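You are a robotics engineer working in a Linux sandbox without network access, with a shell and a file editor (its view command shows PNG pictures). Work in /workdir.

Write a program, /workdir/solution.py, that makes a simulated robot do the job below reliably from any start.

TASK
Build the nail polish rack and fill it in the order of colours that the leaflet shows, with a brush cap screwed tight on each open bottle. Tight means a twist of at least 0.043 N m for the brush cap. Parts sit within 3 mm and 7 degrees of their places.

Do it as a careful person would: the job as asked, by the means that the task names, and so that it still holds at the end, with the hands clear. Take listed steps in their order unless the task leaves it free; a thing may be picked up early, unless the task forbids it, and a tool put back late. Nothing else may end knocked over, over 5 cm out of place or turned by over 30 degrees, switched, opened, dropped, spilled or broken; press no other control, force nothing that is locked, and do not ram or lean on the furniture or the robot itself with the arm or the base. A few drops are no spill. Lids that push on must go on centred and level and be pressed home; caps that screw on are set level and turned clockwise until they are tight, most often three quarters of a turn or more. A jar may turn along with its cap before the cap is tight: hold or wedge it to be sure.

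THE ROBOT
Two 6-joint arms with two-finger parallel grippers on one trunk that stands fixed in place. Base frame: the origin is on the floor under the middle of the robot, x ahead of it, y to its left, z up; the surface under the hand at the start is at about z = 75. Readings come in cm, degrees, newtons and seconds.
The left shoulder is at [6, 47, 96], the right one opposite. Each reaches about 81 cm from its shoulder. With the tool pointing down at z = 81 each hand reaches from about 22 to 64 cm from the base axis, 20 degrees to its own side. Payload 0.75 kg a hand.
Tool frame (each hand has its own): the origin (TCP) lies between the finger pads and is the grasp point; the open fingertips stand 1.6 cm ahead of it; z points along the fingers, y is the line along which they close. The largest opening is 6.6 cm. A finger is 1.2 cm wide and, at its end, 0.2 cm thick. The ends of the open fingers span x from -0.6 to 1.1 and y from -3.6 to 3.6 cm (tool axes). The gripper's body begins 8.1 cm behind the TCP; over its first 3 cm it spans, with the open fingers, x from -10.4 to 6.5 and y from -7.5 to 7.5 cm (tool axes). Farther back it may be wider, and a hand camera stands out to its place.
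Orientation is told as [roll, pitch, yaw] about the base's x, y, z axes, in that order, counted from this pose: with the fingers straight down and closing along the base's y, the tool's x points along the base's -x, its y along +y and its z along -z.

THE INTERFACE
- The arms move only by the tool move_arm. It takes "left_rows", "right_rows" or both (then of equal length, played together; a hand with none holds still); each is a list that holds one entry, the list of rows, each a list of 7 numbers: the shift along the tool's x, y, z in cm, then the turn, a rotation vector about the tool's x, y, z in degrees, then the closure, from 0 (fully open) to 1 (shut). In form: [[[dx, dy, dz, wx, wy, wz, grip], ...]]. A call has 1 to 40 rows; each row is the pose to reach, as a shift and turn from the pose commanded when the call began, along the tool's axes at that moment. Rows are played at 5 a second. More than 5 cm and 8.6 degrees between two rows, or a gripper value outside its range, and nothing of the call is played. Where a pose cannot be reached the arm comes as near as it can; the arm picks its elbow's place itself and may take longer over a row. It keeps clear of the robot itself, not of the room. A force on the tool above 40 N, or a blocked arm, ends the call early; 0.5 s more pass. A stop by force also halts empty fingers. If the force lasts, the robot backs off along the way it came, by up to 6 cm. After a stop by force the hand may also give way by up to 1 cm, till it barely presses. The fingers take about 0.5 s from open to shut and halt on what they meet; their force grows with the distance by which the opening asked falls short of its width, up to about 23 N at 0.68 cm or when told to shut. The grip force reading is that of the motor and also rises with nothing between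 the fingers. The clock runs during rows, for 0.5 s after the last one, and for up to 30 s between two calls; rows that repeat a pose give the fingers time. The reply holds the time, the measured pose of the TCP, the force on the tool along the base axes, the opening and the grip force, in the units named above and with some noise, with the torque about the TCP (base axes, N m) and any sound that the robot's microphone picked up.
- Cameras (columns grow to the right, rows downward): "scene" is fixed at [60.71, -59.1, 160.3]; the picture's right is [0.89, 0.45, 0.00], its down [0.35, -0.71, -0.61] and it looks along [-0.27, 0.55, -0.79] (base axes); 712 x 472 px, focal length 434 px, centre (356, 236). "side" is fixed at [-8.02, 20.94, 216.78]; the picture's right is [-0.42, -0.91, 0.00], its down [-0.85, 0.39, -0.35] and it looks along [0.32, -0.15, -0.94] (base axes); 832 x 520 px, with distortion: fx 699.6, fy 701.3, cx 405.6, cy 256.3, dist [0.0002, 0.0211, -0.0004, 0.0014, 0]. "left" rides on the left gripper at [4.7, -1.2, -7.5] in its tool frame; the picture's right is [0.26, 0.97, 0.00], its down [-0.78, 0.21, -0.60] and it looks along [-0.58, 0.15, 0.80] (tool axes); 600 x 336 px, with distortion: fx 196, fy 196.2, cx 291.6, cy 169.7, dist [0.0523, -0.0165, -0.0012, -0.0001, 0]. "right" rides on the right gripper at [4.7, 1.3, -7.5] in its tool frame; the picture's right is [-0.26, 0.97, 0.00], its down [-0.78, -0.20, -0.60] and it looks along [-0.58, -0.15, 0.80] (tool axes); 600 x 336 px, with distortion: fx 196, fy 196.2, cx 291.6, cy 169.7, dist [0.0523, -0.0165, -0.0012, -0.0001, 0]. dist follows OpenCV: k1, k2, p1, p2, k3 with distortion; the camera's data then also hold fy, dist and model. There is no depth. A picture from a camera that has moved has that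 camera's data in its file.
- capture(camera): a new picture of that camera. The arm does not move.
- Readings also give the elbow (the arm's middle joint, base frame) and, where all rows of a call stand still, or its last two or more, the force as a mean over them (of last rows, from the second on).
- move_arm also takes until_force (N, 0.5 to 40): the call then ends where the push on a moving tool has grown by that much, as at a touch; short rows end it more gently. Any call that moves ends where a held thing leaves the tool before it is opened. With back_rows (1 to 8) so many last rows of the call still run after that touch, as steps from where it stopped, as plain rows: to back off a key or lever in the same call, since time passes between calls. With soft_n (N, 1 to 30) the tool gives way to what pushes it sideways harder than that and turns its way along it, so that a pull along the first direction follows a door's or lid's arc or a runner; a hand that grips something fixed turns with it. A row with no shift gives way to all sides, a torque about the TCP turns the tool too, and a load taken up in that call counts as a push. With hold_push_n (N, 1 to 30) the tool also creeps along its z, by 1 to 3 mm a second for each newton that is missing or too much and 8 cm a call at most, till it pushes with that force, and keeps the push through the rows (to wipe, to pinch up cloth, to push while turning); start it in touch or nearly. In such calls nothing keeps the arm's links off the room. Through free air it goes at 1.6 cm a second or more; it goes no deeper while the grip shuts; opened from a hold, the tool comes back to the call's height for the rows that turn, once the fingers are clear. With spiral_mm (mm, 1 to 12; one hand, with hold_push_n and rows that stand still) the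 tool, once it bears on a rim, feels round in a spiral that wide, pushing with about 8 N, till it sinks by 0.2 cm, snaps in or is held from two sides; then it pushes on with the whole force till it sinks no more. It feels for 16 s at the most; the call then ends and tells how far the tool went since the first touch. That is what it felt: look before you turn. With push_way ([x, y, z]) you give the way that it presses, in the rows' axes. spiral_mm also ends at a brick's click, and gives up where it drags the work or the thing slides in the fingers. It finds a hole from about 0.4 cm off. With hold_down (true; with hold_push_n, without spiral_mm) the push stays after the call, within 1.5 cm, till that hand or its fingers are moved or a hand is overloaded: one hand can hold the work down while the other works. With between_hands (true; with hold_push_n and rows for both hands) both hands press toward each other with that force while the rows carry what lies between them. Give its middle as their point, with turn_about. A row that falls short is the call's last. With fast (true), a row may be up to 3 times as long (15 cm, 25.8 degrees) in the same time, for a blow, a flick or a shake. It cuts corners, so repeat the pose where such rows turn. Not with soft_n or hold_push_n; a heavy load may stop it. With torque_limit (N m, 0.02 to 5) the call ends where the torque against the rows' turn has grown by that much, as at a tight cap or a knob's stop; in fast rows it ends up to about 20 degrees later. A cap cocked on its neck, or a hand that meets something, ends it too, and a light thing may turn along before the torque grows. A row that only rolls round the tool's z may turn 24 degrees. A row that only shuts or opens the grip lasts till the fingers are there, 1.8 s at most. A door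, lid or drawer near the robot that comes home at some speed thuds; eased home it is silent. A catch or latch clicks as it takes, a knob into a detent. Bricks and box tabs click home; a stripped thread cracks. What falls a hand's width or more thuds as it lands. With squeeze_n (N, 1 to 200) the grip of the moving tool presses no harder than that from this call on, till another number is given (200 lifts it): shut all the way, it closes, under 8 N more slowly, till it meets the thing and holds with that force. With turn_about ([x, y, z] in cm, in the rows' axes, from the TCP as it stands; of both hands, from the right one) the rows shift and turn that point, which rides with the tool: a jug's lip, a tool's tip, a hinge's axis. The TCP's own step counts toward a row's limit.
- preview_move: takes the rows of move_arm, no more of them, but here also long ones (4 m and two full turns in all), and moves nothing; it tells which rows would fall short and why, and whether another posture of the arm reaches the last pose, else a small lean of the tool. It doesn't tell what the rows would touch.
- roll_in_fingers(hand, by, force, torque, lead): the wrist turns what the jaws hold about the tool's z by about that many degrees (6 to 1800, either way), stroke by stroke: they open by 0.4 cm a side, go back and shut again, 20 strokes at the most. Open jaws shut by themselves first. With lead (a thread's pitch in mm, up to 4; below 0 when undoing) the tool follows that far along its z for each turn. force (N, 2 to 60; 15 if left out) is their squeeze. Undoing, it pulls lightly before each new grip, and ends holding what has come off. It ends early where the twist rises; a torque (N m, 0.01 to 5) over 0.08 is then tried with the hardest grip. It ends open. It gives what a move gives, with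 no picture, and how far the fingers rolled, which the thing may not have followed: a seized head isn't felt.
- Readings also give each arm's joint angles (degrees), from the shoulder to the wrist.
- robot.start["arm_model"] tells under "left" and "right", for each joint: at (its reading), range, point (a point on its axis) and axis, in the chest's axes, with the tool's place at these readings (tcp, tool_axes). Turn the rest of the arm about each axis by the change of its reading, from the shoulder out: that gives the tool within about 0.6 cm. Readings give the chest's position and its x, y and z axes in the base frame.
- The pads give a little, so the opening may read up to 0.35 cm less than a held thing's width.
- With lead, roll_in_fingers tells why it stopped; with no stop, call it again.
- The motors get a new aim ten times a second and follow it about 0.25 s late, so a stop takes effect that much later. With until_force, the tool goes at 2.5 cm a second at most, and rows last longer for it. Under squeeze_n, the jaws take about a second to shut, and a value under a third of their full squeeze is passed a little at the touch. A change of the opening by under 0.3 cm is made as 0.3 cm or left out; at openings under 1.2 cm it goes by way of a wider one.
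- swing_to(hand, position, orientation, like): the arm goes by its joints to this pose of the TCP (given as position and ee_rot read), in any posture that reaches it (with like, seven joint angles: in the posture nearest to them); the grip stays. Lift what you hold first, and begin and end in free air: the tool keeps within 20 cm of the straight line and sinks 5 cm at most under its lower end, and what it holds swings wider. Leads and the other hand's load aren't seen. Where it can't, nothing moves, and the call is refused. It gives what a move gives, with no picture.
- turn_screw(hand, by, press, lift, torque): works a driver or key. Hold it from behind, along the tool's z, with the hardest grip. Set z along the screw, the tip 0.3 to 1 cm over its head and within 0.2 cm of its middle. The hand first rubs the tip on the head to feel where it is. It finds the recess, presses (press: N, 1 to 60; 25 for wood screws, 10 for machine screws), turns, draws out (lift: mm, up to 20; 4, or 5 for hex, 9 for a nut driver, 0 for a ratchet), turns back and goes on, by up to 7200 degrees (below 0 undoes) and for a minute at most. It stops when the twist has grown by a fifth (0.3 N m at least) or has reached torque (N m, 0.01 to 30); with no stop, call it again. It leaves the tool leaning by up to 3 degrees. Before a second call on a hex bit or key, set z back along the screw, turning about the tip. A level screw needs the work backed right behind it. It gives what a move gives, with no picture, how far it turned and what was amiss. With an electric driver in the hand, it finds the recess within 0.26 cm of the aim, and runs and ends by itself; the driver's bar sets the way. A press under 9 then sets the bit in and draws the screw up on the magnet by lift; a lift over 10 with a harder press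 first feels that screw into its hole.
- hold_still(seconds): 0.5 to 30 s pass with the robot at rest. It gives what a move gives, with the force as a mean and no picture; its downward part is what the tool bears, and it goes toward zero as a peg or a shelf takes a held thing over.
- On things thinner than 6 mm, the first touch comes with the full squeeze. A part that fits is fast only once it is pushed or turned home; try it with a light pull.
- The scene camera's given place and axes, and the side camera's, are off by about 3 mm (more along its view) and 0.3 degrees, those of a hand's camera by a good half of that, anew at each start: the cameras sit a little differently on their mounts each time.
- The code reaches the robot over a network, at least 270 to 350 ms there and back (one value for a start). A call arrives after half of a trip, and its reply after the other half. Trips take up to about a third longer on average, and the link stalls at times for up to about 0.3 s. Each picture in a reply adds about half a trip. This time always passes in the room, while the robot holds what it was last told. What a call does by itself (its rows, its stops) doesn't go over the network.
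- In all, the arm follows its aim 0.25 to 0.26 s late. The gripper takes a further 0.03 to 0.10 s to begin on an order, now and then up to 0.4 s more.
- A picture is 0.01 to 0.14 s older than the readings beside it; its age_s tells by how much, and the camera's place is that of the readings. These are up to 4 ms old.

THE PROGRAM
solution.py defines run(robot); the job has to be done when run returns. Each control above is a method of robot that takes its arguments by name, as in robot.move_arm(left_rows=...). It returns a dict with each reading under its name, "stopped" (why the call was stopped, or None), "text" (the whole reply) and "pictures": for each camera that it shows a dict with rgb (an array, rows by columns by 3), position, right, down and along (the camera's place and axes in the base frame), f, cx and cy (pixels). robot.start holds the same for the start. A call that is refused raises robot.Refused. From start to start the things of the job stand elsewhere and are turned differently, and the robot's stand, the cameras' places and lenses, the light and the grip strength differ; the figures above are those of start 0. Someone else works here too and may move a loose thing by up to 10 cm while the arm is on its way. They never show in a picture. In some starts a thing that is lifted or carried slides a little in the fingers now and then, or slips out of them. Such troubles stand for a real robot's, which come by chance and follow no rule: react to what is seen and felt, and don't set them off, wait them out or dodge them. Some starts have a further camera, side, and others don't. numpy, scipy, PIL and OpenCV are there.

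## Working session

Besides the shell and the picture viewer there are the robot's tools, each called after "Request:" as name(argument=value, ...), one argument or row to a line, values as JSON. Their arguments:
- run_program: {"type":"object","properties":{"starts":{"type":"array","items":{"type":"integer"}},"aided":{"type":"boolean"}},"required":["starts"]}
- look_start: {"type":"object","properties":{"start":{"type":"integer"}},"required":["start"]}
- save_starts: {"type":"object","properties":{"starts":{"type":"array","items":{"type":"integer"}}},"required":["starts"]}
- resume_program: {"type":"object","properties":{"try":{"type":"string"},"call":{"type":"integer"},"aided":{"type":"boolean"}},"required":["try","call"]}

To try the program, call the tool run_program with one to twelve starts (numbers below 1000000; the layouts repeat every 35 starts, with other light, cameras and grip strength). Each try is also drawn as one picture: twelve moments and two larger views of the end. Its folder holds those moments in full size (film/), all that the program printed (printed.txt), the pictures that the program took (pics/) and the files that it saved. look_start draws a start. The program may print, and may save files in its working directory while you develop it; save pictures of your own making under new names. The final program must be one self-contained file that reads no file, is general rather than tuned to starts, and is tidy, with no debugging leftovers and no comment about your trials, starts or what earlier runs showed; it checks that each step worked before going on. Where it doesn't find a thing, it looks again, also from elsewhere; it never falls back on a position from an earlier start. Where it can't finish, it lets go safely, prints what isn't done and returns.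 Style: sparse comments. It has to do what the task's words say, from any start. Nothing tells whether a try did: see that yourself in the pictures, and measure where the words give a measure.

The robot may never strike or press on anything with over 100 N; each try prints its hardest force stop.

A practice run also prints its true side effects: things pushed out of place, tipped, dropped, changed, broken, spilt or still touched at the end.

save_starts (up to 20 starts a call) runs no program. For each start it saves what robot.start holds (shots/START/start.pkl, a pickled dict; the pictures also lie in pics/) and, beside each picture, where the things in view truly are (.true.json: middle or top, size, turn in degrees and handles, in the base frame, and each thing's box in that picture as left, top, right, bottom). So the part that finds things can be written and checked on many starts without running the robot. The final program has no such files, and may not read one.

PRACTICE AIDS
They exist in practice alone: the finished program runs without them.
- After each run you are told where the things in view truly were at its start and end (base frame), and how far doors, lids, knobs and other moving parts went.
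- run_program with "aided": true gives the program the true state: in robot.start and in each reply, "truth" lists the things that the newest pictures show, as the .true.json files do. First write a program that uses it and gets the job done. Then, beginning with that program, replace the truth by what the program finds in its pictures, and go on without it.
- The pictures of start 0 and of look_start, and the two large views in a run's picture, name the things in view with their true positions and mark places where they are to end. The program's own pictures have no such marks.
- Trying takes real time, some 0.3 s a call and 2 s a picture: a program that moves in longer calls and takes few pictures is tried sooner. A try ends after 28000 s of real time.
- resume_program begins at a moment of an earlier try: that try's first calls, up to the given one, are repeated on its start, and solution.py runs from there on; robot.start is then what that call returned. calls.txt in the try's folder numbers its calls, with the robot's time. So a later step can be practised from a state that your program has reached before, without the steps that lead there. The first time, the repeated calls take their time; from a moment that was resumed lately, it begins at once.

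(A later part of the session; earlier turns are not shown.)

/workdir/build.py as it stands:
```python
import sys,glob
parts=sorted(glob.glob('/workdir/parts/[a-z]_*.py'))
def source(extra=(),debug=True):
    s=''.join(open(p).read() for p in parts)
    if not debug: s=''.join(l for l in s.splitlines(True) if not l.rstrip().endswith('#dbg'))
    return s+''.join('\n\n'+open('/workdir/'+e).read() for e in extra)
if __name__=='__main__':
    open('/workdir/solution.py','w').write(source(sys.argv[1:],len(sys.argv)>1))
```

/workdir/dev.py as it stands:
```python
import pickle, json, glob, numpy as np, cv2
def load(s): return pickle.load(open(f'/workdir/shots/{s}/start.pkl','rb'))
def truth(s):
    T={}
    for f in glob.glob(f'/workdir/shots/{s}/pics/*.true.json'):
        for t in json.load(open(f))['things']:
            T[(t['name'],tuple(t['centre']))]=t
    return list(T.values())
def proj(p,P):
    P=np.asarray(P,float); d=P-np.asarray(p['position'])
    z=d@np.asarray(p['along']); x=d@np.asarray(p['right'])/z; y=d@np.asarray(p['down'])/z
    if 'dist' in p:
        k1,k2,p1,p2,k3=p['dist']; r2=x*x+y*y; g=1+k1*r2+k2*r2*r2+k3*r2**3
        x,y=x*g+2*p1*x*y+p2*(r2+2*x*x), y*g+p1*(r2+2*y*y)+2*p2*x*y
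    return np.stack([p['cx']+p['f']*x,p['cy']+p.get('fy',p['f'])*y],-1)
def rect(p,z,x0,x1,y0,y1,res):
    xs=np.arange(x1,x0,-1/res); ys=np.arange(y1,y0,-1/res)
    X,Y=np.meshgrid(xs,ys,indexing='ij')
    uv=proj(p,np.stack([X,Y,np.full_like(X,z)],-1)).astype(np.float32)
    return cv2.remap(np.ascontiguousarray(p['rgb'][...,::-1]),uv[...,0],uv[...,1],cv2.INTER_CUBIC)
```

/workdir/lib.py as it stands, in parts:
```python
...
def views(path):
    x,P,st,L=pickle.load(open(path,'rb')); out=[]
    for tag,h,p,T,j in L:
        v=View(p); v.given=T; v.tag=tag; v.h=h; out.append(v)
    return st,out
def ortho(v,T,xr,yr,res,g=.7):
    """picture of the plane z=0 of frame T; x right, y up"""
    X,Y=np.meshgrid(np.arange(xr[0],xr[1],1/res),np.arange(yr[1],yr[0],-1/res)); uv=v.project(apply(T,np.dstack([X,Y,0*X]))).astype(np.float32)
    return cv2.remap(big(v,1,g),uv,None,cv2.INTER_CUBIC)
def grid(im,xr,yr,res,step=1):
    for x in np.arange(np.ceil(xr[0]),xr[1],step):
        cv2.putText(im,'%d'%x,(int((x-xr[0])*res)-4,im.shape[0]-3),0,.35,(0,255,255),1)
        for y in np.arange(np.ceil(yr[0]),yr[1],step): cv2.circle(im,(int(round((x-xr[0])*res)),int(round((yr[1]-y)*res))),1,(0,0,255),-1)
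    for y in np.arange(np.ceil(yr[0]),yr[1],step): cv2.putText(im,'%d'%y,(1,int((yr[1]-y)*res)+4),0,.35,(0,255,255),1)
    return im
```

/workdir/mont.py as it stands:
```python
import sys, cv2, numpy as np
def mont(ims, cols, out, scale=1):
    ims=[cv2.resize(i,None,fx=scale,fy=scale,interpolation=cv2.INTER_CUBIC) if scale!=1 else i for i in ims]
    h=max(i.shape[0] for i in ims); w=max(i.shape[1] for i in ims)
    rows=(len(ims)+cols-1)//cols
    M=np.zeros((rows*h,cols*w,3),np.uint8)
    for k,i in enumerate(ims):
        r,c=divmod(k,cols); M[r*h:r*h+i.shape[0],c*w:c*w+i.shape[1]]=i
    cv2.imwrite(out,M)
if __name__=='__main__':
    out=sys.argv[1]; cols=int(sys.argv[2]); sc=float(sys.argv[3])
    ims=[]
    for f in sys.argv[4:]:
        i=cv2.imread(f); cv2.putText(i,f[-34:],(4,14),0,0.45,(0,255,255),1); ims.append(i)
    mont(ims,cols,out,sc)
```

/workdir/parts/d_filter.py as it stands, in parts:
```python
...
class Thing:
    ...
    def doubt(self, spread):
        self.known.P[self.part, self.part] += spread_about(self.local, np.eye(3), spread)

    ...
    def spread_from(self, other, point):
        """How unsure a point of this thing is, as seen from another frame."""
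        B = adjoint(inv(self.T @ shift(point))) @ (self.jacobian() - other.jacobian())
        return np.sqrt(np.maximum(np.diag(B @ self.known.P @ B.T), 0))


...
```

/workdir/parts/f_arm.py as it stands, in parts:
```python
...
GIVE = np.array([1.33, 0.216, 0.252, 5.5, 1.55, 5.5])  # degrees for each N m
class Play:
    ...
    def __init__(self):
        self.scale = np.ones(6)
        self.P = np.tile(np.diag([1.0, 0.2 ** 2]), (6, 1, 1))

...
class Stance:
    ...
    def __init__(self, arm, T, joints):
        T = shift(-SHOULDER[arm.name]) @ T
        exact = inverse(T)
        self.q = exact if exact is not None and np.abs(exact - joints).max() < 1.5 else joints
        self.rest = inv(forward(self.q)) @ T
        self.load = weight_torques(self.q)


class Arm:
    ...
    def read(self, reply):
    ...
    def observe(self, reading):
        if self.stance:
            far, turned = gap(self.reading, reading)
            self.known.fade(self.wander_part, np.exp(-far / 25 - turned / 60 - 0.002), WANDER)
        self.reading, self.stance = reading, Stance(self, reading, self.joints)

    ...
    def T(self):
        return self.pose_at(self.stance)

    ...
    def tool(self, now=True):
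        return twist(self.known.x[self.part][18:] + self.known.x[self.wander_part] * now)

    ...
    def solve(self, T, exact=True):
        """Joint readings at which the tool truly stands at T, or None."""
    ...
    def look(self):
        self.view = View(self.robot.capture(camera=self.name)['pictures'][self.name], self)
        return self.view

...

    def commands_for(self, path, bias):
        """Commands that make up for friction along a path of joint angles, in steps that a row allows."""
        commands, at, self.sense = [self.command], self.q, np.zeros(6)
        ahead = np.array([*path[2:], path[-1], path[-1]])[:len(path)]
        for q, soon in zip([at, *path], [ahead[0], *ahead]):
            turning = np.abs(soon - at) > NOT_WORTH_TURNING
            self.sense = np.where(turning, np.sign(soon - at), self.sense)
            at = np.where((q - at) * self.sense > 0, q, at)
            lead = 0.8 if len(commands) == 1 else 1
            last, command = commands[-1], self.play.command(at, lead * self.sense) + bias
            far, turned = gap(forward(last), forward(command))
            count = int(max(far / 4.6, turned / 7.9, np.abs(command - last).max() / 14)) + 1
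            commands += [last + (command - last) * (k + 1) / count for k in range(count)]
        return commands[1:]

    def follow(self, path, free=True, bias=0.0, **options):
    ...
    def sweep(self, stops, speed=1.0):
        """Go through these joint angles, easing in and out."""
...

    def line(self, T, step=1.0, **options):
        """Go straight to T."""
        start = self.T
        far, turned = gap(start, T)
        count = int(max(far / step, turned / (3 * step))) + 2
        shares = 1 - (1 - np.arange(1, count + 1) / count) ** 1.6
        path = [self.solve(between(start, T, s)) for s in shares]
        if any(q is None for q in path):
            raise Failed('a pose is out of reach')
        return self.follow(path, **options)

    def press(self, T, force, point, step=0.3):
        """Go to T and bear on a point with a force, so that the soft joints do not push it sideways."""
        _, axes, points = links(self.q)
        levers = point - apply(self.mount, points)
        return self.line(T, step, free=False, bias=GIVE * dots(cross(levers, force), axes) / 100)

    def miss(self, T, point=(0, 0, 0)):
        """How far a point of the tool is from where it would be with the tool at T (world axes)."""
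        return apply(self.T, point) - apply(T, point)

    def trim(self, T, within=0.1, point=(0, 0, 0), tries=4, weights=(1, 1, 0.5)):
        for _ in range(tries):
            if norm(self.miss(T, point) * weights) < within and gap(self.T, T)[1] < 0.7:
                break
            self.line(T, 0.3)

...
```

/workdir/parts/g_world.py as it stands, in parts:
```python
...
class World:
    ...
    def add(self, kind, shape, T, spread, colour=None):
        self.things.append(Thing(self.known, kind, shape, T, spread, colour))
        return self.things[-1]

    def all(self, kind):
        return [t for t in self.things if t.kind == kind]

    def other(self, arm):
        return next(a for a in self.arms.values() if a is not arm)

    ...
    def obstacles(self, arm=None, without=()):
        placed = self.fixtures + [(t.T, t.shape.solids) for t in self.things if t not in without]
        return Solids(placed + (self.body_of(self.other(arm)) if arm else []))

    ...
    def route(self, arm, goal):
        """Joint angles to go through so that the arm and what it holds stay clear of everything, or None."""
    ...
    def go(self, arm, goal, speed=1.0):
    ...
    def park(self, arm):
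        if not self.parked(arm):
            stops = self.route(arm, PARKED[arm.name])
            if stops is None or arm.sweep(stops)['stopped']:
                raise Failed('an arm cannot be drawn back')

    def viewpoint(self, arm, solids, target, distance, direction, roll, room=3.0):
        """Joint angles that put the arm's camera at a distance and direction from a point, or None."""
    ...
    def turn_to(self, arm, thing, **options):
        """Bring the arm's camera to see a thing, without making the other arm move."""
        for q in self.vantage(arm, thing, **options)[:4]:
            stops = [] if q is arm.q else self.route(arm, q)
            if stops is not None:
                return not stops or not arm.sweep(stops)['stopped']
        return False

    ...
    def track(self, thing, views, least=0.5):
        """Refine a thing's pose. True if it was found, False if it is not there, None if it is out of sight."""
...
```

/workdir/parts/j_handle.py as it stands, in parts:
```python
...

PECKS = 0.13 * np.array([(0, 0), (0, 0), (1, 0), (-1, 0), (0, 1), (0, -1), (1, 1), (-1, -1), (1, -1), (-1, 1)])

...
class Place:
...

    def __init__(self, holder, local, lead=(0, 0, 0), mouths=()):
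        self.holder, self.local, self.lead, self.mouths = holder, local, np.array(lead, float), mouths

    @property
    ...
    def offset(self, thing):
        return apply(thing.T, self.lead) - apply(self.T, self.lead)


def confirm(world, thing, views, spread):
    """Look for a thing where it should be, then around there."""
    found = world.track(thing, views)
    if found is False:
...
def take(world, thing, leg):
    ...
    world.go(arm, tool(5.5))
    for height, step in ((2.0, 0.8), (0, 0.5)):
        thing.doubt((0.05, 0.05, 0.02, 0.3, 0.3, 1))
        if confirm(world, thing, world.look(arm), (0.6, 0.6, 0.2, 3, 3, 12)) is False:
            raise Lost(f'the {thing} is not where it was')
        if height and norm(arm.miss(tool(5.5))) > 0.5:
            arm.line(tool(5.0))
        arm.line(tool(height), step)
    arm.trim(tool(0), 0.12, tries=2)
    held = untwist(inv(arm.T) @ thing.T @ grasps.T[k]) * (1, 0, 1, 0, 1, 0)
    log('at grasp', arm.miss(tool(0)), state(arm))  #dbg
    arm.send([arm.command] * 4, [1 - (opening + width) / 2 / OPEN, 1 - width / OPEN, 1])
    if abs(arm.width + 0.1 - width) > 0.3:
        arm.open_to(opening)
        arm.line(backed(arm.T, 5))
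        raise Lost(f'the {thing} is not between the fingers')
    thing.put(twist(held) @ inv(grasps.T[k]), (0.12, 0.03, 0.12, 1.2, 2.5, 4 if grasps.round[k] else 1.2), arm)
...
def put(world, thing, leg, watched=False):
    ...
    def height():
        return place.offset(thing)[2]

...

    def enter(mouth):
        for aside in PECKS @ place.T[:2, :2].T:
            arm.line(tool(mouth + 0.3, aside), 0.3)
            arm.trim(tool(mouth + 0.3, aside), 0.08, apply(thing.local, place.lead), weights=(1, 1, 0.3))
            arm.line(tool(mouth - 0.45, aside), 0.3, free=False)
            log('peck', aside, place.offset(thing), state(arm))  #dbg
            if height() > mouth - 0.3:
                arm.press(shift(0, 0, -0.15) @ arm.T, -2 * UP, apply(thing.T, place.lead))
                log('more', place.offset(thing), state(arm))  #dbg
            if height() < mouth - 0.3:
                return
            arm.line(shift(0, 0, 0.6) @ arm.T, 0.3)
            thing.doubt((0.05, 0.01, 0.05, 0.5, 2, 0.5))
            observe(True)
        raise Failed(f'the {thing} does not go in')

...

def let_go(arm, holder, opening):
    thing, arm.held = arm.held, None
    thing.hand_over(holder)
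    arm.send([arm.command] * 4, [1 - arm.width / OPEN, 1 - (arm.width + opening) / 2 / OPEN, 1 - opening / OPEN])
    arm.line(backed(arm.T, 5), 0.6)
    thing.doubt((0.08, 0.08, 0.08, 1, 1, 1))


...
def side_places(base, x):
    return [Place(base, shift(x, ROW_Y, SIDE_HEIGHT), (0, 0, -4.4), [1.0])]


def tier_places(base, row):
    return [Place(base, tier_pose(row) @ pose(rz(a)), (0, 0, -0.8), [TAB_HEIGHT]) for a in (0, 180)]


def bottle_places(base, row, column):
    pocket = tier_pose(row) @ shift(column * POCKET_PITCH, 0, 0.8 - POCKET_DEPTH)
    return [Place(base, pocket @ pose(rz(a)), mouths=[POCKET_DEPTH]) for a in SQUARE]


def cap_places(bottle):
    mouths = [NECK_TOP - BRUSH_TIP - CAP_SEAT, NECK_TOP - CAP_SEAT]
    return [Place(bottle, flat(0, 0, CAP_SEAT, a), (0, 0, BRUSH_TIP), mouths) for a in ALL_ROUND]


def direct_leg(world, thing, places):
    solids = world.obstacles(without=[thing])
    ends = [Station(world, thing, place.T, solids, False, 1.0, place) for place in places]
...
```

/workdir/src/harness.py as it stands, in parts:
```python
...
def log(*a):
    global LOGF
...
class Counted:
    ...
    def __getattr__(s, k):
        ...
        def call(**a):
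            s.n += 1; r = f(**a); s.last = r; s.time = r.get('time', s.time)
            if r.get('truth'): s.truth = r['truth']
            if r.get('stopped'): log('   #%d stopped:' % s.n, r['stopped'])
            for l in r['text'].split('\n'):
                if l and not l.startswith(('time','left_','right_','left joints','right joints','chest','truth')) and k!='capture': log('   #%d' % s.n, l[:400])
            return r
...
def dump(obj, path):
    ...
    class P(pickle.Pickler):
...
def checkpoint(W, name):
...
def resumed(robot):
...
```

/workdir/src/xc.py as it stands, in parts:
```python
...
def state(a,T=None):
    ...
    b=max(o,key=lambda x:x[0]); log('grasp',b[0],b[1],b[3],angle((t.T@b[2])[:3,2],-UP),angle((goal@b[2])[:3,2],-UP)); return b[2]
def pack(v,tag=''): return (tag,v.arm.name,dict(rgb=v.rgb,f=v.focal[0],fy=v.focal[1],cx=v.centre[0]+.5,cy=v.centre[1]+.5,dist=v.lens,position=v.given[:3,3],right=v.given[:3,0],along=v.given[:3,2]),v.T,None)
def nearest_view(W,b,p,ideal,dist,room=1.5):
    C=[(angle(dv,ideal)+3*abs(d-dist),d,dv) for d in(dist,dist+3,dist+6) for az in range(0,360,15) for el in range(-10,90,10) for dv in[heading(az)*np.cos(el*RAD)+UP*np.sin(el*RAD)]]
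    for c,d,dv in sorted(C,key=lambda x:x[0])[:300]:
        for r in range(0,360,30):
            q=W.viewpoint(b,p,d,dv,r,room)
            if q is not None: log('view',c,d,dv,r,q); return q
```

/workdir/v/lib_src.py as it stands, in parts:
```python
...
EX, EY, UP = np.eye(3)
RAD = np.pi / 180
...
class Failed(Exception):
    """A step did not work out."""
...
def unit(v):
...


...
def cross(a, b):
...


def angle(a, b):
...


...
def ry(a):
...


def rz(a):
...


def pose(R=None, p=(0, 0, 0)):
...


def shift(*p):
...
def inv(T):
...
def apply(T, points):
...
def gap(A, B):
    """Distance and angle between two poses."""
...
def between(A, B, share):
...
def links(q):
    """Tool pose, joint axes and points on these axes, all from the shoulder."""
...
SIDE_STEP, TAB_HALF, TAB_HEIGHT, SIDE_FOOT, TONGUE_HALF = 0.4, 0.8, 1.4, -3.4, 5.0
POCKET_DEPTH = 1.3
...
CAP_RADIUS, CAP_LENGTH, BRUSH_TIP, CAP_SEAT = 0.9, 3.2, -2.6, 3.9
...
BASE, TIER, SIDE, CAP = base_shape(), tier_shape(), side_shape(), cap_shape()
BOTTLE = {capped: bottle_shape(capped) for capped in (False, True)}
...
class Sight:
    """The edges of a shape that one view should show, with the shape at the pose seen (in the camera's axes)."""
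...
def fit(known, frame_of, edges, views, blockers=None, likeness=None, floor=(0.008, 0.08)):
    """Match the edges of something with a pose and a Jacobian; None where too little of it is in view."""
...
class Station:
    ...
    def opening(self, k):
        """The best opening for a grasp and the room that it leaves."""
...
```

```bash
cd /workdir && sed -i "s/'chest','truth'))/'chest','truth','stops so','stopped'))/" src/harness.py; sed -i 's/ e \\\[\[^\]\]\*\\\]\/\/;/ e \\[[^]]*\\]\/\/; s\/np.float64\\(([-0-9.]{1,5})[0-9]*\\)\/\\1\/g;/' lg; cat lg; ./lg 019 . | grep -v "stops so" > v/l.txt; grep -n "at grasp" v/l.txt; awk '/ck 141/,/^END/' v/l.txt | grep -v "tray\|base"; echo; awk '/ck 217/,/^in hand/' v/l.txt;  awk '/ck 288/,0' v/l.txt | grep -v "tray\|base" | head -20; grep "#226" runs/019_start0/log.txt | cut -c1-400 | head -1; ls runs/019_start0/pics | grep png | sed -n '28,60p' | tr '\n' ' '
```

```text
#!/bin/bash
# lg RUN [grep pattern]
f=$(ls -d /workdir/runs/$1*| head -1)/log.txt
grep -E "${2:-.}" $f | sed -E 's/miss None //; s/ e \[[^]]*\]//; s/np.float64\(([-0-9.]{1,5})[0-9]*\)/\1/g; s/  */ /g; s/\[ /[/g; s/([ [-])0\./\1./g' | cut -c1-${3:-150}
11:at grasp [-.06 -. -.07] F [2.9, -.1, 4.8] w 6.02 g 0
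43:at grasp [-.03 -.06 -.04] F [1.5, -.9, 4.8] w 6.05 g 0
75:at grasp [.12 -.1 .46] F [-.3, .3, -7.0] w 6.02 g 0
106:at grasp [.96 -.1 1.43] F [-8.9, -.5, 35.6] w 4.49 g 0
140:at grasp [.04 .02 .09] F [3.0, .5, 3.7] w 4.49 g 0
165:at grasp [-. -.06 -.08] F [2.4, .2, 4.1] w 4.52 g 0
== ck 141 hover t=270 cpu=1
peck [. .] [.04 -.04 1.03] F [1.7, -3.1, 6.0] w 4.11 g 23
press 1.00 [.04 -.02 .87] F [-8.0, 14.4, 5.4] w 4.11 g 23
press 1.00 [.07 -.06 .84] F [-2.6, 6.7, 10.7] w 4.11 g 23
press 3.50 [.11 -.09 .83] F [-5.0, 8.6, 14.4] w 4.11 g 22
press 6.00 [.12 -.07 .8 ] F [-3.9, 6.9, 15.1] w 4.11 g 23
 tier b2.2 n137 s0.58 x5 
sunk [.15 -.14 .79] 3.62
 tier b1.6 n149 s0.95 x5 
END [.13 -.02 .76] 4.81 ([31.1, 3.7, 79.2], -88.0, 5)

== ck 217 rack t=406 cpu=3
LEG purple bottle 1.02 right 2.70 tilts 30.00 30.02 (0.599, 4.5) (0.313, 3.900) .23
 tray b1.5 n39 s0.87 x1 
 purple bottle b2.9 n53 s0.98 x2 
 tray b0.7 n25 s0.88 x0 
 purple bottle b1.2 n52 s1.00 x3 
at grasp [.96 -.1 1.43] F [-8.9, -.5, 35.6] w 4.49 g 0
 #226 stopped: stopped in row 3 (right hand): the force on the tool passed its limit at 40 N (the readings are from after the stop); the commanded pos
 #226 stopped in row 3 (right hand): the force on the tool passed its limit at 40 N (the readings are from after the stop); the commanded pose is now 
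 tray b0.8 n42 s0.98 x1 
 purple bottle b3.9 n42 s0.95 x3 
in hand [-.31 .01 1.52 .27 1.43 -.12] [.02 .03 .05 .43 .32 .6 ] 2.62
== ck 288 hover t=540 cpu=5
peck [. .] [-.07 -.04 1.03] F [3.9, 4.5, -.9] w 2.62 g 23
more [-.05 . 1.03] F [-5.9, -7.4, -3.0] w 2.62 g 23
 brown bottle b1.9 n79 s0.77 x12 
peck [. .] [. -.01 1.11] F [13.6, 16.8, -.9] w 2.62 g 23
more [.01 -.01 1.05] F [10.1, 13.6, 3.4] w 2.62 g 23
 brown bottle b2.0 n77 s0.81 x9 
peck [1. .03] [1.02 .17 1.22] F [16.8, 22.8, 1.5] w 2.62 g 23
more [.99 .2 1.49] F [-13.5, -15.9, -2.6] w 2.62 g 23
 brown bottle b2.0 n72 s0.76 x5 
peck [-1. -.03] [-.97 .15 1.25] F [-9.4, -13.6, 4.5] w 2.62 g 23
more [-.98 .16 1.26] F [13.7, 17.2, 7.2] w 2.62 g 24
 brown bottle b2.0 n81 s0.68 x7 
peck [-.03 1. ] [.03 1.05 1.22] F [17.2, 23.1, .0] w 2.62 g 23
more [.04 1.03 1.19] F [14.0, 19.9, 7.0] w 2.62 g 22
 brown bottle b2.0 n69 s0.73 x2 
peck [.03 -1. ] [.03 -.85 1.26] F [6.3, 9.5, 11.6] w 2.62 g 23
more [.04 -.87 1.29] F [-2.3, -4.5, -.5] w 2.62 g 23
 brown bottle b2.0 n75 s0.79 x3 
peck [.97 1.03] [1.04 1.08 1.41] F [17.4, 22.8, 1.2] w 2.62 g 23
   #226 stopped: stopped in row 3 (right hand): the force on the tool passed its limit at 40 N (the readings are from after the stop); the commanded pose is now the measured one
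275_right.png 277_right.png 289_right.png 292_right.png 296_right.png 299_right.png 304_right.png 306_right.png 308_right.png 317_right.png 320_right.png 323_right.png 326_right.png 331_right.png 333_right.png 335_right.png 344_right.png 345_left.png 353_right.png 354_left.png 363_right.png 364_left.png 370_right.png 371_left.png 380_right.png 381_left.png 389_right.png 390_left.png 395_right.png 396_left.png 405_right.png 406_left.png 412_right.png 
```

View /workdir/runs/019_start0/film.png

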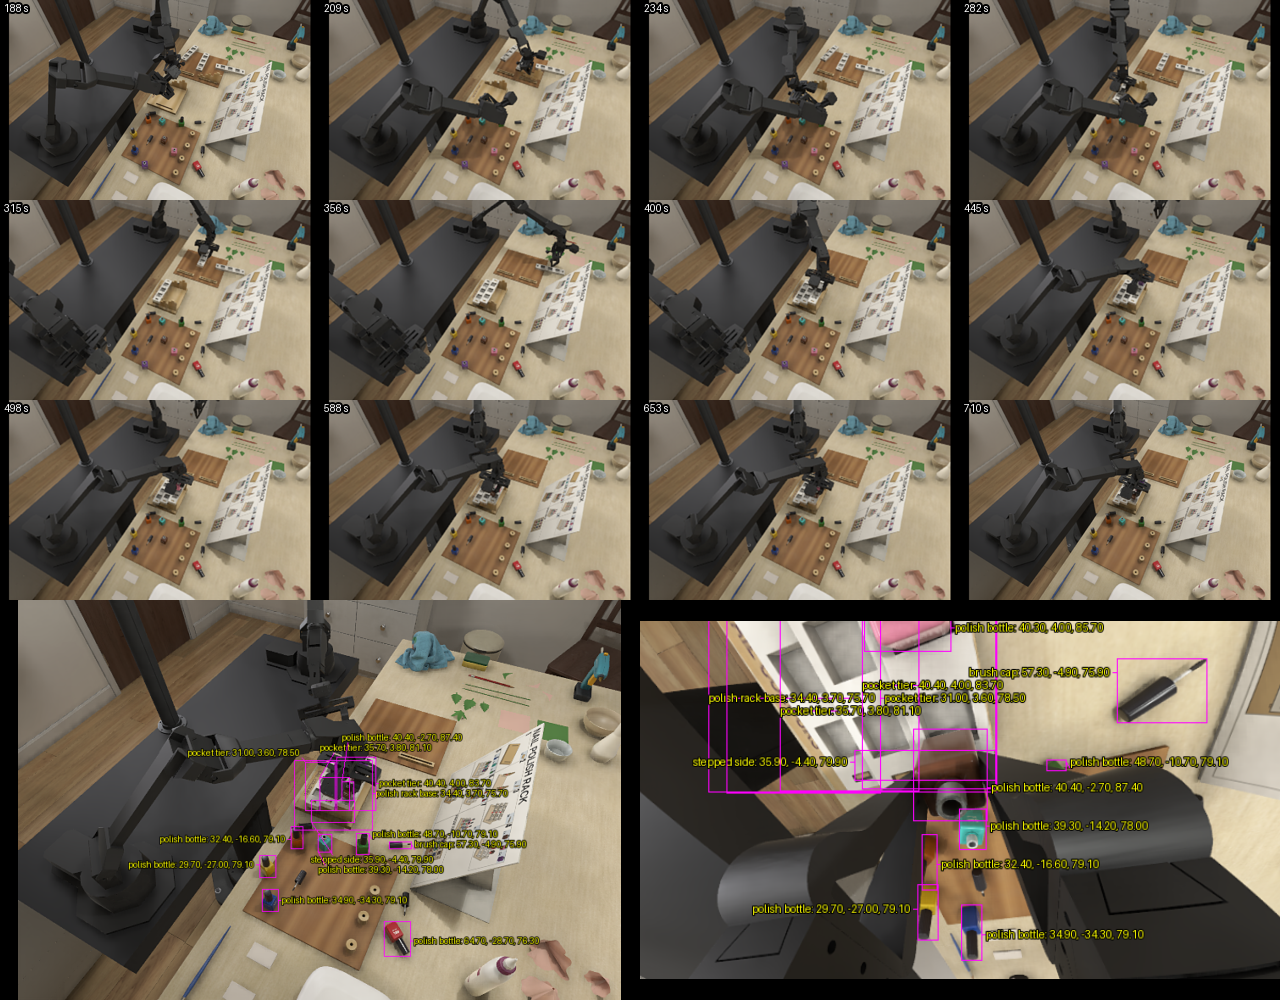

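```bash
cd /workdir && ls runs/019_start0/pics | grep png | head -28 | tr '\n' ' '; grep -n "" runs/019_start0/calls.txt | sed -n '146,156p;222,230p' | cut -d: -f2 | tr '\n' ';'
```

```text
158_right.png 159_left.png 160_right.png 164_left.png 166_left.png 171_left.png 174_left.png 176_left.png 188_left.png 191_left.png 195_left.png 197_left.png 202_left.png 206_left.png 208_left.png 222_left.png 225_left.png 229_left.png 231_left.png 238_left.png 241_left.png 243_left.png 256_left.png 259_left.png 262_right.png 264_right.png 272_right.png 275_right.png 146 278.6 s move_arm;147 280.2 s move_arm;148 282.1 s move_arm;149 283.8 s move_arm;150 285.5 s move_arm;151 287.0 s move_arm;152 287.3 s capture;153 289.2 s move_arm;154 292.3 s move_arm;155 292.6 s capture;156 294.3 s move_arm;222 415.0 s capture;223 417.5 s move_arm;224 420.1 s move_arm;225 422.6 s move_arm;226 424.3 s move_arm;227 426.4 s move_arm;228 428.2 s move_arm;229 428.6 s capture;230 433.5 s move_arm;
```

```bash
cd /workdir && python3 -c "
import cv2,numpy as np
P=lambda n:cv2.imread('runs/019_start0/pics/%s.png'%n)
a=np.hstack([P('174_left'),P('188_left'),]); b=np.hstack([P('191_left'),P('272_right')]); c=np.hstack([P('275_right'),P('277_right')])
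cv2.imwrite('v/a.png',cv2.resize(np.vstack([a,b,c]),None,fx=1.2,fy=1.2,interpolation=cv2.INTER_CUBIC))"
```

```text
(no output)
```

View /workdir/v/a.png

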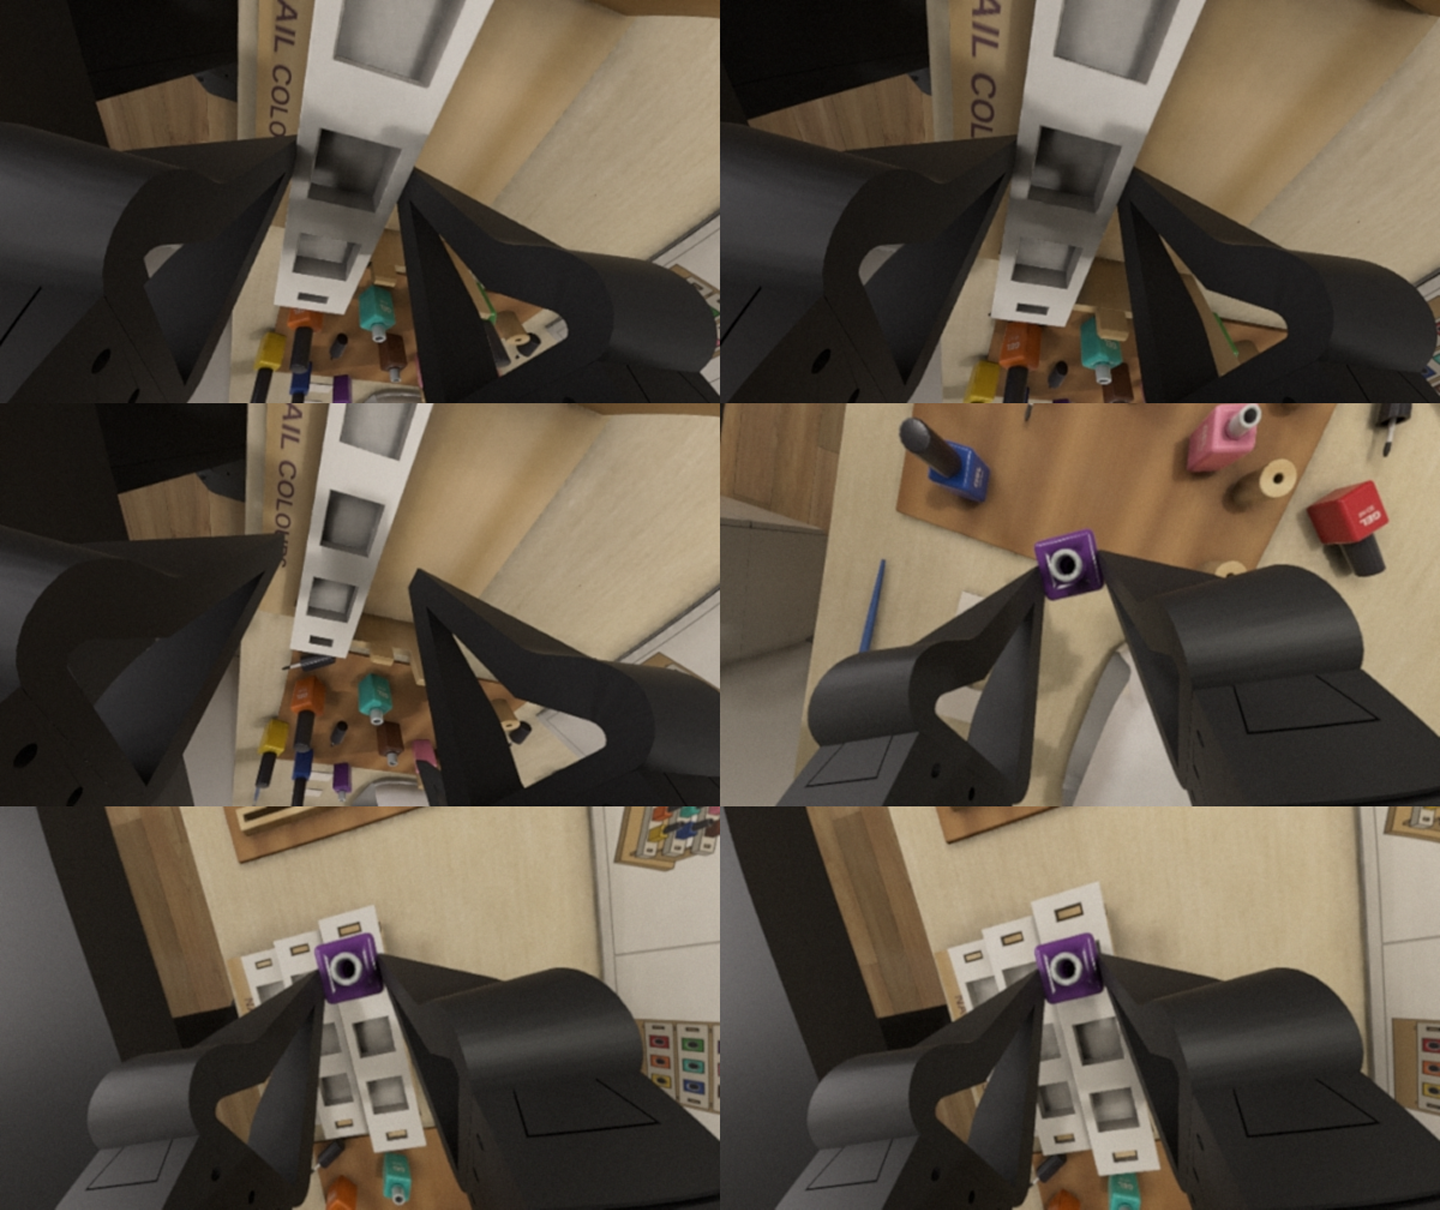

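```bash
cd /workdir && python3 - <<'EOF'
s=open('parts/f_arm.py').read()
s=s.replace('''    def commands_for(self, path, bias):''','''    def commands_for(self, path, bias=0.0):''')
s=s.replace('''        for q, soon in zip([at, *path], [ahead[0], *ahead]):''','''        bias = np.broadcast_to(bias, (len(path), 6))
        for q, soon, extra in zip([at, *path], [ahead[0], *ahead], [bias[0], *bias]):''').replace("lead * self.sense) + bias","lead * self.sense) + extra")
a=s.index('    def press('); b=s.index('    def miss(')
s=s[:a]+'''    def press(self, T, point, force, sway=0.0, twirl=0.0):
        """Go to T and bear down on a point, in such a way that the soft joints do not push it aside.
        Meanwhile these joints can sway the point (cm) and twirl the tool about the upright (degrees)."""
        _, axes, points = links(self.q)
        moves = cross(axes, point - apply(self.mount, points))
        bias = -GIVE * moves[:, 2] * force / 100
        if not sway:
            return self.line(T, 0.3, free=False, bias=bias)
        soft = GIVE > 1
        J = np.hstack([moves * RAD, axes * (0.03, 0.03, 0.1)]).T * soft
        time = np.arange(1, 17)
        size = np.sin(np.minimum(time / 15, 1) * np.pi) ** 0.5
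        wanted = np.zeros((16, 6))
        wanted[:, 0], wanted[:, 1], wanted[:, 5] = sway * np.cos(time), sway * np.sin(time), 0.1 * twirl * np.sin(1.45 * time)
        bias = bias + size[:, None] * wanted @ J @ np.linalg.inv(J.T @ J + 0.05 ** 2 * np.eye(6))
        return self.follow(self.path_to(T, np.minimum(time / 13, 1)), False, bias)

'''+s[b:]
a=s.index('    def line('); b=s.index('    def press(')
s=s[:a]+'''    def path_to(self, T, shares):
        start = self.T
        path = [self.solve(between(start, T, s)) for s in shares]
        if any(q is None for q in path):
            raise Failed('a pose is out of reach')
        return path

    def line(self, T, step=1.0, **options):
        """Go straight to T."""
        far, turned = gap(self.T, T)
        count = int(max(far / step, turned / (3 * step))) + 2
        return self.follow(self.path_to(T, 1 - (1 - np.arange(1, count + 1) / count) ** 1.6), **options)

'''+s[b:]
open('parts/f_arm.py','w').write(s)

s=open('parts/j_handle.py').read()
a=s.index('    def enter(mouth)'); b=s.index('def let_go')
s=s[:a]+'''    def press(to, aside, force, sway=0.0):
        before = height()
        arm.press(tool(to, aside), apply(thing.T, place.lead), force, sway, sway * place.twirl)
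        log('press', to, force, sway, place.offset(thing), state(arm))  #dbg
        return before - height()

    def enter(mouth, aside):
        arm.line(tool(mouth + 0.3, aside), 0.4)
        arm.trim(tool(mouth + 0.3, aside), 0.08, apply(thing.local, place.lead), weights=(1, 1, 0.3))
        log('near', place.offset(thing))  #dbg
        press(mouth - 0.5, aside, 0, place.sway)
        for force in (1.5, 2.5):
            if height() > mouth - 0.4:
                press(height() - 0.2, aside, force, 0.2)
        return height() < mouth - 0.4

    def sink():
        force = 1.0
        while height() > 0.05 and force < 6:
            if press(max(height() - 0.4, -0.15), place.offset(thing), force, 0.15 * (force > 1 and height() > 0.2)) < 0.1:
                force += 2
        arm.line(arm.T, free=False)

    top = max(place.mouths, default=0)
    world.go(arm, tool(top + 3))
    observe(False)
    for attempt, aside in enumerate(PECKS @ place.T[:2, :2].T):
        arm.line(tool(top + 0.9), 0.5)
        observe(watched or attempt)
        log('hover', place.offset(thing), thing.spread_from(place.holder or arm, place.lead))  #dbg
        checkpoint(world, 'hover')  #dbg
        if all(enter(mouth, aside) for mouth in place.mouths):
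            sink()
        thing.doubt((0.05, 0.01, 0.05, 0.5, 2, 0.5))
        observe(False)
        log('sunk', place.offset(thing), gap(thing.T, place.T)[1], place.rise(thing))  #dbg
        if place.rise(thing) < place.slack:
            return let_go(arm, place.holder, leg.end.opening(leg.k)[1])
        arm.line(tool(top + 0.5, place.offset(thing)), 0.3)
    raise Failed(f'the {thing} does not go in')


'''+s[b:]
s=s.replace('''    def __init__(self, holder, local, lead=(0, 0, 0), mouths=()):
        self.holder, self.local, self.lead, self.mouths = holder, local, np.array(lead, float), mouths
''','''    def __init__(self, holder, local, lead=(0, 0, 0), mouths=(), sway=0.0, twirl=0.0, slack=0.3):
        self.holder, self.local, self.lead, self.mouths = holder, local, np.array(lead, float), mouths
        self.sway, self.twirl, self.slack = sway, twirl, slack
''').replace('''self.lead) - apply(self.T, self.lead)
''','''self.lead) - apply(self.T, self.lead)

    def rise(self, thing):
        """How far any part of the thing stands above where it belongs."""
        return (apply(thing.T, thing.shape.skin) - apply(self.T, thing.shape.skin))[:, 2].max()
''')
s=s.replace("PECKS = 0.13 * np.array([(0, 0), (0, 0), (1, 0), (-1, 0), (0, 1), (0, -1), (1, 1), (-1, -1), (1, -1), (-1, 1)])","PECKS = 0.15 * np.array([(0, 0), (0, 0), (1, 0), (-1, 0), (0, 1), (0, -1), (0, 0)])")
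s=s.replace("(0, 0, -4.4), [1.0])","(0, 0, -4.4), [1.0], 0.12, 3)").replace("[TAB_HEIGHT])","[TAB_HEIGHT], 0.15, 6)").replace("mouths=[POCKET_DEPTH])","mouths=[POCKET_DEPTH], twirl=20)").replace("(0, 0, BRUSH_TIP), mouths)","(0, 0, BRUSH_TIP), mouths, slack=0.7)")
s=s.replace("arm.trim(tool(0), 0.12, tries=2)","arm.trim(tool(0), 0.14, tries=3)")
open('parts/j_handle.py','w').write(s)
s=open('src/xc.py').read()
a=s.index('PECKS='); b=s.index('def pack')
s=s[:a]+s[b:]
s=s.replace("def nearest_view(W,b,p,ideal,dist,room=1.5):\n","def nearest_view(W,b,p,ideal,dist,room=1.5):\n    S=W.obstacles(b)\n").replace("q=W.viewpoint(b,p,d,dv,r,room)","q=W.viewpoint(b,S,p,d,dv,r,room)")
s+='''
def study(W,b,t,dirs,name):
    a=W.other(b); L=[]; TS=[]; p=apply(t.T,(0,0,2))
    for d,dv in dirs:
        q=nearest_view(W,b,p,dv,d); st=W.route(b,q)
        if st is None: continue
        b.sweep(st); V=W.look(b,a); L+=[pack(v) for v in V]; TS+=[t.T,t.T]
    pickle.dump((TS,None,None,L),open(name+'.pkl','wb')); W.park(b)
'''
open('src/xc.py','w').write(s)
s=open('src/x5.py').read()
open('src/xd.py','w').write(s[:s.index('def run')])
EOF
cat > src/x5.py <<'EOF'
def run(robot):
    W=resumed(robot); a=W.arms['left']; b=W.arms['right']; base=W.base; by=lambda c:[t for t in W.things if t.colour==c][0]
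    t=by('brown'); leg=direct_leg(W,t,bottle_places(base,1,1)); take(W,t,leg)
    W.go(b,shift(np.array([30,-2,95])-t.at)@b.T); study(W,a,t,((11,(0,1,0)),(11,(1,.6,.1)),(11,(-1,.6,.1))),'bottle')
    put(W,t,leg); checkpoint(W,'brown')
    cap=W.add('cap',CAP,shift(57.3,-4.9,75.9),(.1,.1,.1,1,1,1)); W.turn_to(b,cap); V=W.look(b); best=(0,None)
    for s in(92,-92):
        cap.put(pose(rz(126)@ry(s),(57.3,-4.9,75.9))@shift(0,0,-.3),(.15,.15,.05,1,1,2)); m=fit(W.known,cap,CAP.edges,V,W.blockers); log(s,m.support)
        best=max(best,(m.support,cap.T),key=lambda x:x[0])
    cap.put(best[1],(.15,.15,.05,1,1,2)); W.track(cap,V); W.cap=cap
    leg=direct_leg(W,cap,cap_places(by('pink'))); k=leg.k
    log('LEG',leg.cost,leg.arm.name,'tilts',angle(leg.start.tools[k][:3,2],-UP),angle(leg.end.tools[k][:3,2],-UP),leg.start.opening(k),leg.end.opening(k))
    take(W,cap,leg); c=leg.arm; W.go(c,shift(np.array([34,0,97])-leg.end.T[:3,3])@leg.end.tools[k])
    study(W,W.other(c),cap,((11,(0,1,0)),(11,(1,.6,.1)),(11,(-1,.6,.1)),(11,(0,-1,0))),'cap'); W.leg=(c.name,k,leg.end.goal.local,leg.end.opening(k)); checkpoint(W,'cap held')
EOF
echo "019_start0 274" > resume.txt; python3 build.py src/harness.py src/xc.py src/xd.py src/x5.py
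```

```text
(no output)
```

Request:
resume_program(
  try="019_start0",
  call=274,
  aided=true,
)

```text
start 0: the program crashed; ended at 650 s after 66 calls; force stops 1, the hardest at 40 N; side effects: none; picture: runs/020_start0/film.png
truly, at the start (base frame, cm): polish rack base middle [45.8, 4.4, 75.7], turned -94.0 degrees; stepped side middle [36.7, 26.3, 80.1], turned -89.0 degrees; stepped side middle [51.9, 26.5, 80.1], turned -89.0 degrees; pocket tier middle [32.2, 46.2, 76.4], turned -100.0 degrees; pocket tier middle [43.6, 41.4, 76.4], turned -89.0 degrees; pocket tier middle [61.9, 42.1, 76.3], turned 9.0 degrees; polish bottle middle [64.7, -28.7, 76.3], turned -128.0 degrees; polish bottle middle [32.4, -16.6, 79.1], turned -138.0 degrees; polish bottle middle [29.7, -27.0, 79.1], turned -17.0 degrees; polish bottle middle [48.7, -10.7, 79.1], turned 122.0 degrees; polish bottle middle [39.3, -14.2, 78.0], turned 162.0 degrees; polish bottle middle [34.9, -34.3, 79.1], turned 93.0 degrees; polish bottle middle [42.3, -38.0, 78.0], turned 32.0 degrees; polish bottle middle [51.6, -26.6, 78.0], turned -70.0 degrees; polish bottle middle [44.8, -23.2, 78.0], turned -4.0 degrees; brush cap middle [57.3, -4.9, 75.9], turned 126.0 degrees
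truly, at the end (base frame, cm): polish rack base middle [34.4, 3.7, 75.7], turned -89.0 degrees; stepped side middle [35.4, 12.0, 79.9], turned -89.0 degrees; stepped side middle [35.8, -4.4, 79.9], turned -89.0 degrees; pocket tier middle [31.0, 3.6, 78.5], turned -89.0 degrees; pocket tier middle [35.6, 3.7, 81.1], turned -89.0 degrees; pocket tier middle [40.3, 3.8, 83.7], turned -89.0 degrees; polish bottle middle [64.7, -28.7, 76.3], turned -128.0 degrees; polish bottle middle [32.4, -16.6, 79.1], turned -138.0 degrees; polish bottle middle [29.7, -27.0, 79.1], turned -17.0 degrees; polish bottle middle [48.7, -10.7, 79.1], turned 122.0 degrees; polish bottle middle [39.3, -14.2, 78.0], turned 162.0 degrees; polish bottle middle [34.9, -34.3, 79.1], turned 93.0 degrees; polish bottle middle [40.2, 8.6, 85.7], turned 1.0 degrees; polish bottle middle [40.2, 3.9, 85.7], turned 91.0 degrees; polish bottle middle [40.3, -1.0, 85.7], turned 2.0 degrees; brush cap middle [58.0, -5.7, 75.9], turned -83.0 degrees
Traceback (most recent call last):
  File "solution.py", line 1719, in run
    take(W,cap,leg); c=leg.arm; W.go(c,shift(np.array([34,0,97])-leg.end.T[:3,3])@leg.end.tools[k])
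    ~~~~^^^^^^^^^^^
  File "solution.py", line 1459, in take
    raise Lost(f'the {thing} is not between the fingers')
<run_path>.Lost: the cap is not between the fingers
```

```bash
cd /workdir && ./lg 020 . | grep -v "tray\|base b" | head -70
```

```text
 brown bottle b1.9 n62 s0.74 x2 
 brown bottle b1.1 n67 s0.81 x7 
at grasp [.05 .02 -.05] F [2.4, 1.0, 4.0] w 4.52 g 0
 brown bottle b3.1 n48 s0.63 x4 
in hand [-.28 -.02 .01 -.57 .54 -.64] [.02 .02 .06 .4 .29 .86] 2.65
view 9.00 14 [. 1. .] 0 [-38.62 27.38 105.6 -97.09 72.39 72.03]
view 14.19 14 [.85 .49 .17] 210 [-37.3 43.59 80.69 -88.86 89.69 -101.36]
view 13.99 14 [-.87 .5 . ] 300 [-83.19 10.56 117.06 99.91 38.86 -127.97]
 brown bottle b0.8 n40 s0.78 x0 
 brown bottle b0.8 n40 s0.73 x2 
hover [.3 .28 2.59] [.03 .04 .05 .35 .21 .65]
== ck 299 hover t=573 cpu=3
near [-. -.02 1.6 ]
press .80 0 .00 [-.01 -. .89] F [-7.1, -9.3, -2.7] w 2.65 g 22
press .49 1.00 .00 [-.05 -.07 .03] F [4.8, 7.0, 4.2] w 2.65 g 23
 brown bottle b2.3 n29 s0.60 x1 
sunk [-.01 .14 .36] .79 .38
 brown bottle b0.8 n77 s0.79 x11 
hover [.11 .17 2.38] [.03 .04 .04 .32 .22 .66]
== ck 313 hover t=598 cpu=3
near [.01 . 1.52]
press .80 0 .00 [.02 -.07 .81] F [4.9, 7.4, .5] w 2.65 g 22
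press .41 1.00 .00 [-.05 -.21 .43] F [8.5, 12.3, -1.8] w 2.65 g 22
press .03 1.00 .00 [-.04 -.28 .15] F [15.6, 21.2, .9] w 2.65 g 22
press -.15 1.00 .00 [-.04 -.34 -.05] F [5.7, 8.1, 2.6] w 2.65 g 22
 brown bottle b2.3 n45 s0.81 x1 
sunk [-.06 -.21 -. ] .84 .01
== ck 326 brown t=620 cpu=4
92 .29
-92 .28
 cap b2.1 n34 s0.29 x3 NO
LEG 4.89 left tilts 47.00 44.07 (-.04, 3.6) (0.599, 3.0)
 cap b3.6 n34 s0.36 x2 NO
 cap b3.8 n39 s0.38 x18 NO
at grasp [.19 -.16 .67] F [-2.6, 2.9, 12.1] w 3.60 g 1
```

```bash
cd /workdir && ls runs/020_start0/pics | grep png | tail -7 | tr '\n' ' '; cat > t.py <<'EOF'
from lib import *
TS=pickle.load(open('runs/020_start0/bottle.pkl','rb'))[0]; _,V=views('runs/020_start0/bottle.pkl')
ims=[]
for k in (0,2,4):
    v=V[k]; T=TS[k]; e=apply(inv(T),v.T[:3,3]); print(e)
    n=unit(e*(1,1,0)); F=T@pose(np.array([cross(UP,n),UP,n]).T)
    im=ortho(v,F,(-2.5,2.5),(-1,5.6),80,.6); grid(im,(-2.5,2.5),(-1,5.6),80)
    s=Sight(v,BOTTLE[False].edges,inv(v.T)@T)
    for p in apply(inv(F)@T,s.points):
        c=apply(inv(F),v.T[:3,3]); p=c+(p-c)*c[2]/(c[2]-p[2]); cv2.circle(im,(int((p[0]+2.5)*80),int((5.6-p[1])*80)),1,(0,255,0),-1)
    ims.append(im)
P=sorted(glob.glob('runs/020_start0/pics/*.png'))[-3:]
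cv2.imwrite('v/a.png',np.vstack([np.hstack(ims),np.hstack([cv2.imread(p) for p in (P[0],P[2])])]))
EOF
python3 t.py
```

```text
363_right.png 364_left.png 374_right.png 375_left.png 378_right.png 383_left.png 385_left.png [-1.   13.48  1.91]
[11.18  7.68  4.15]
[-12.13   5.45   2.09]
```

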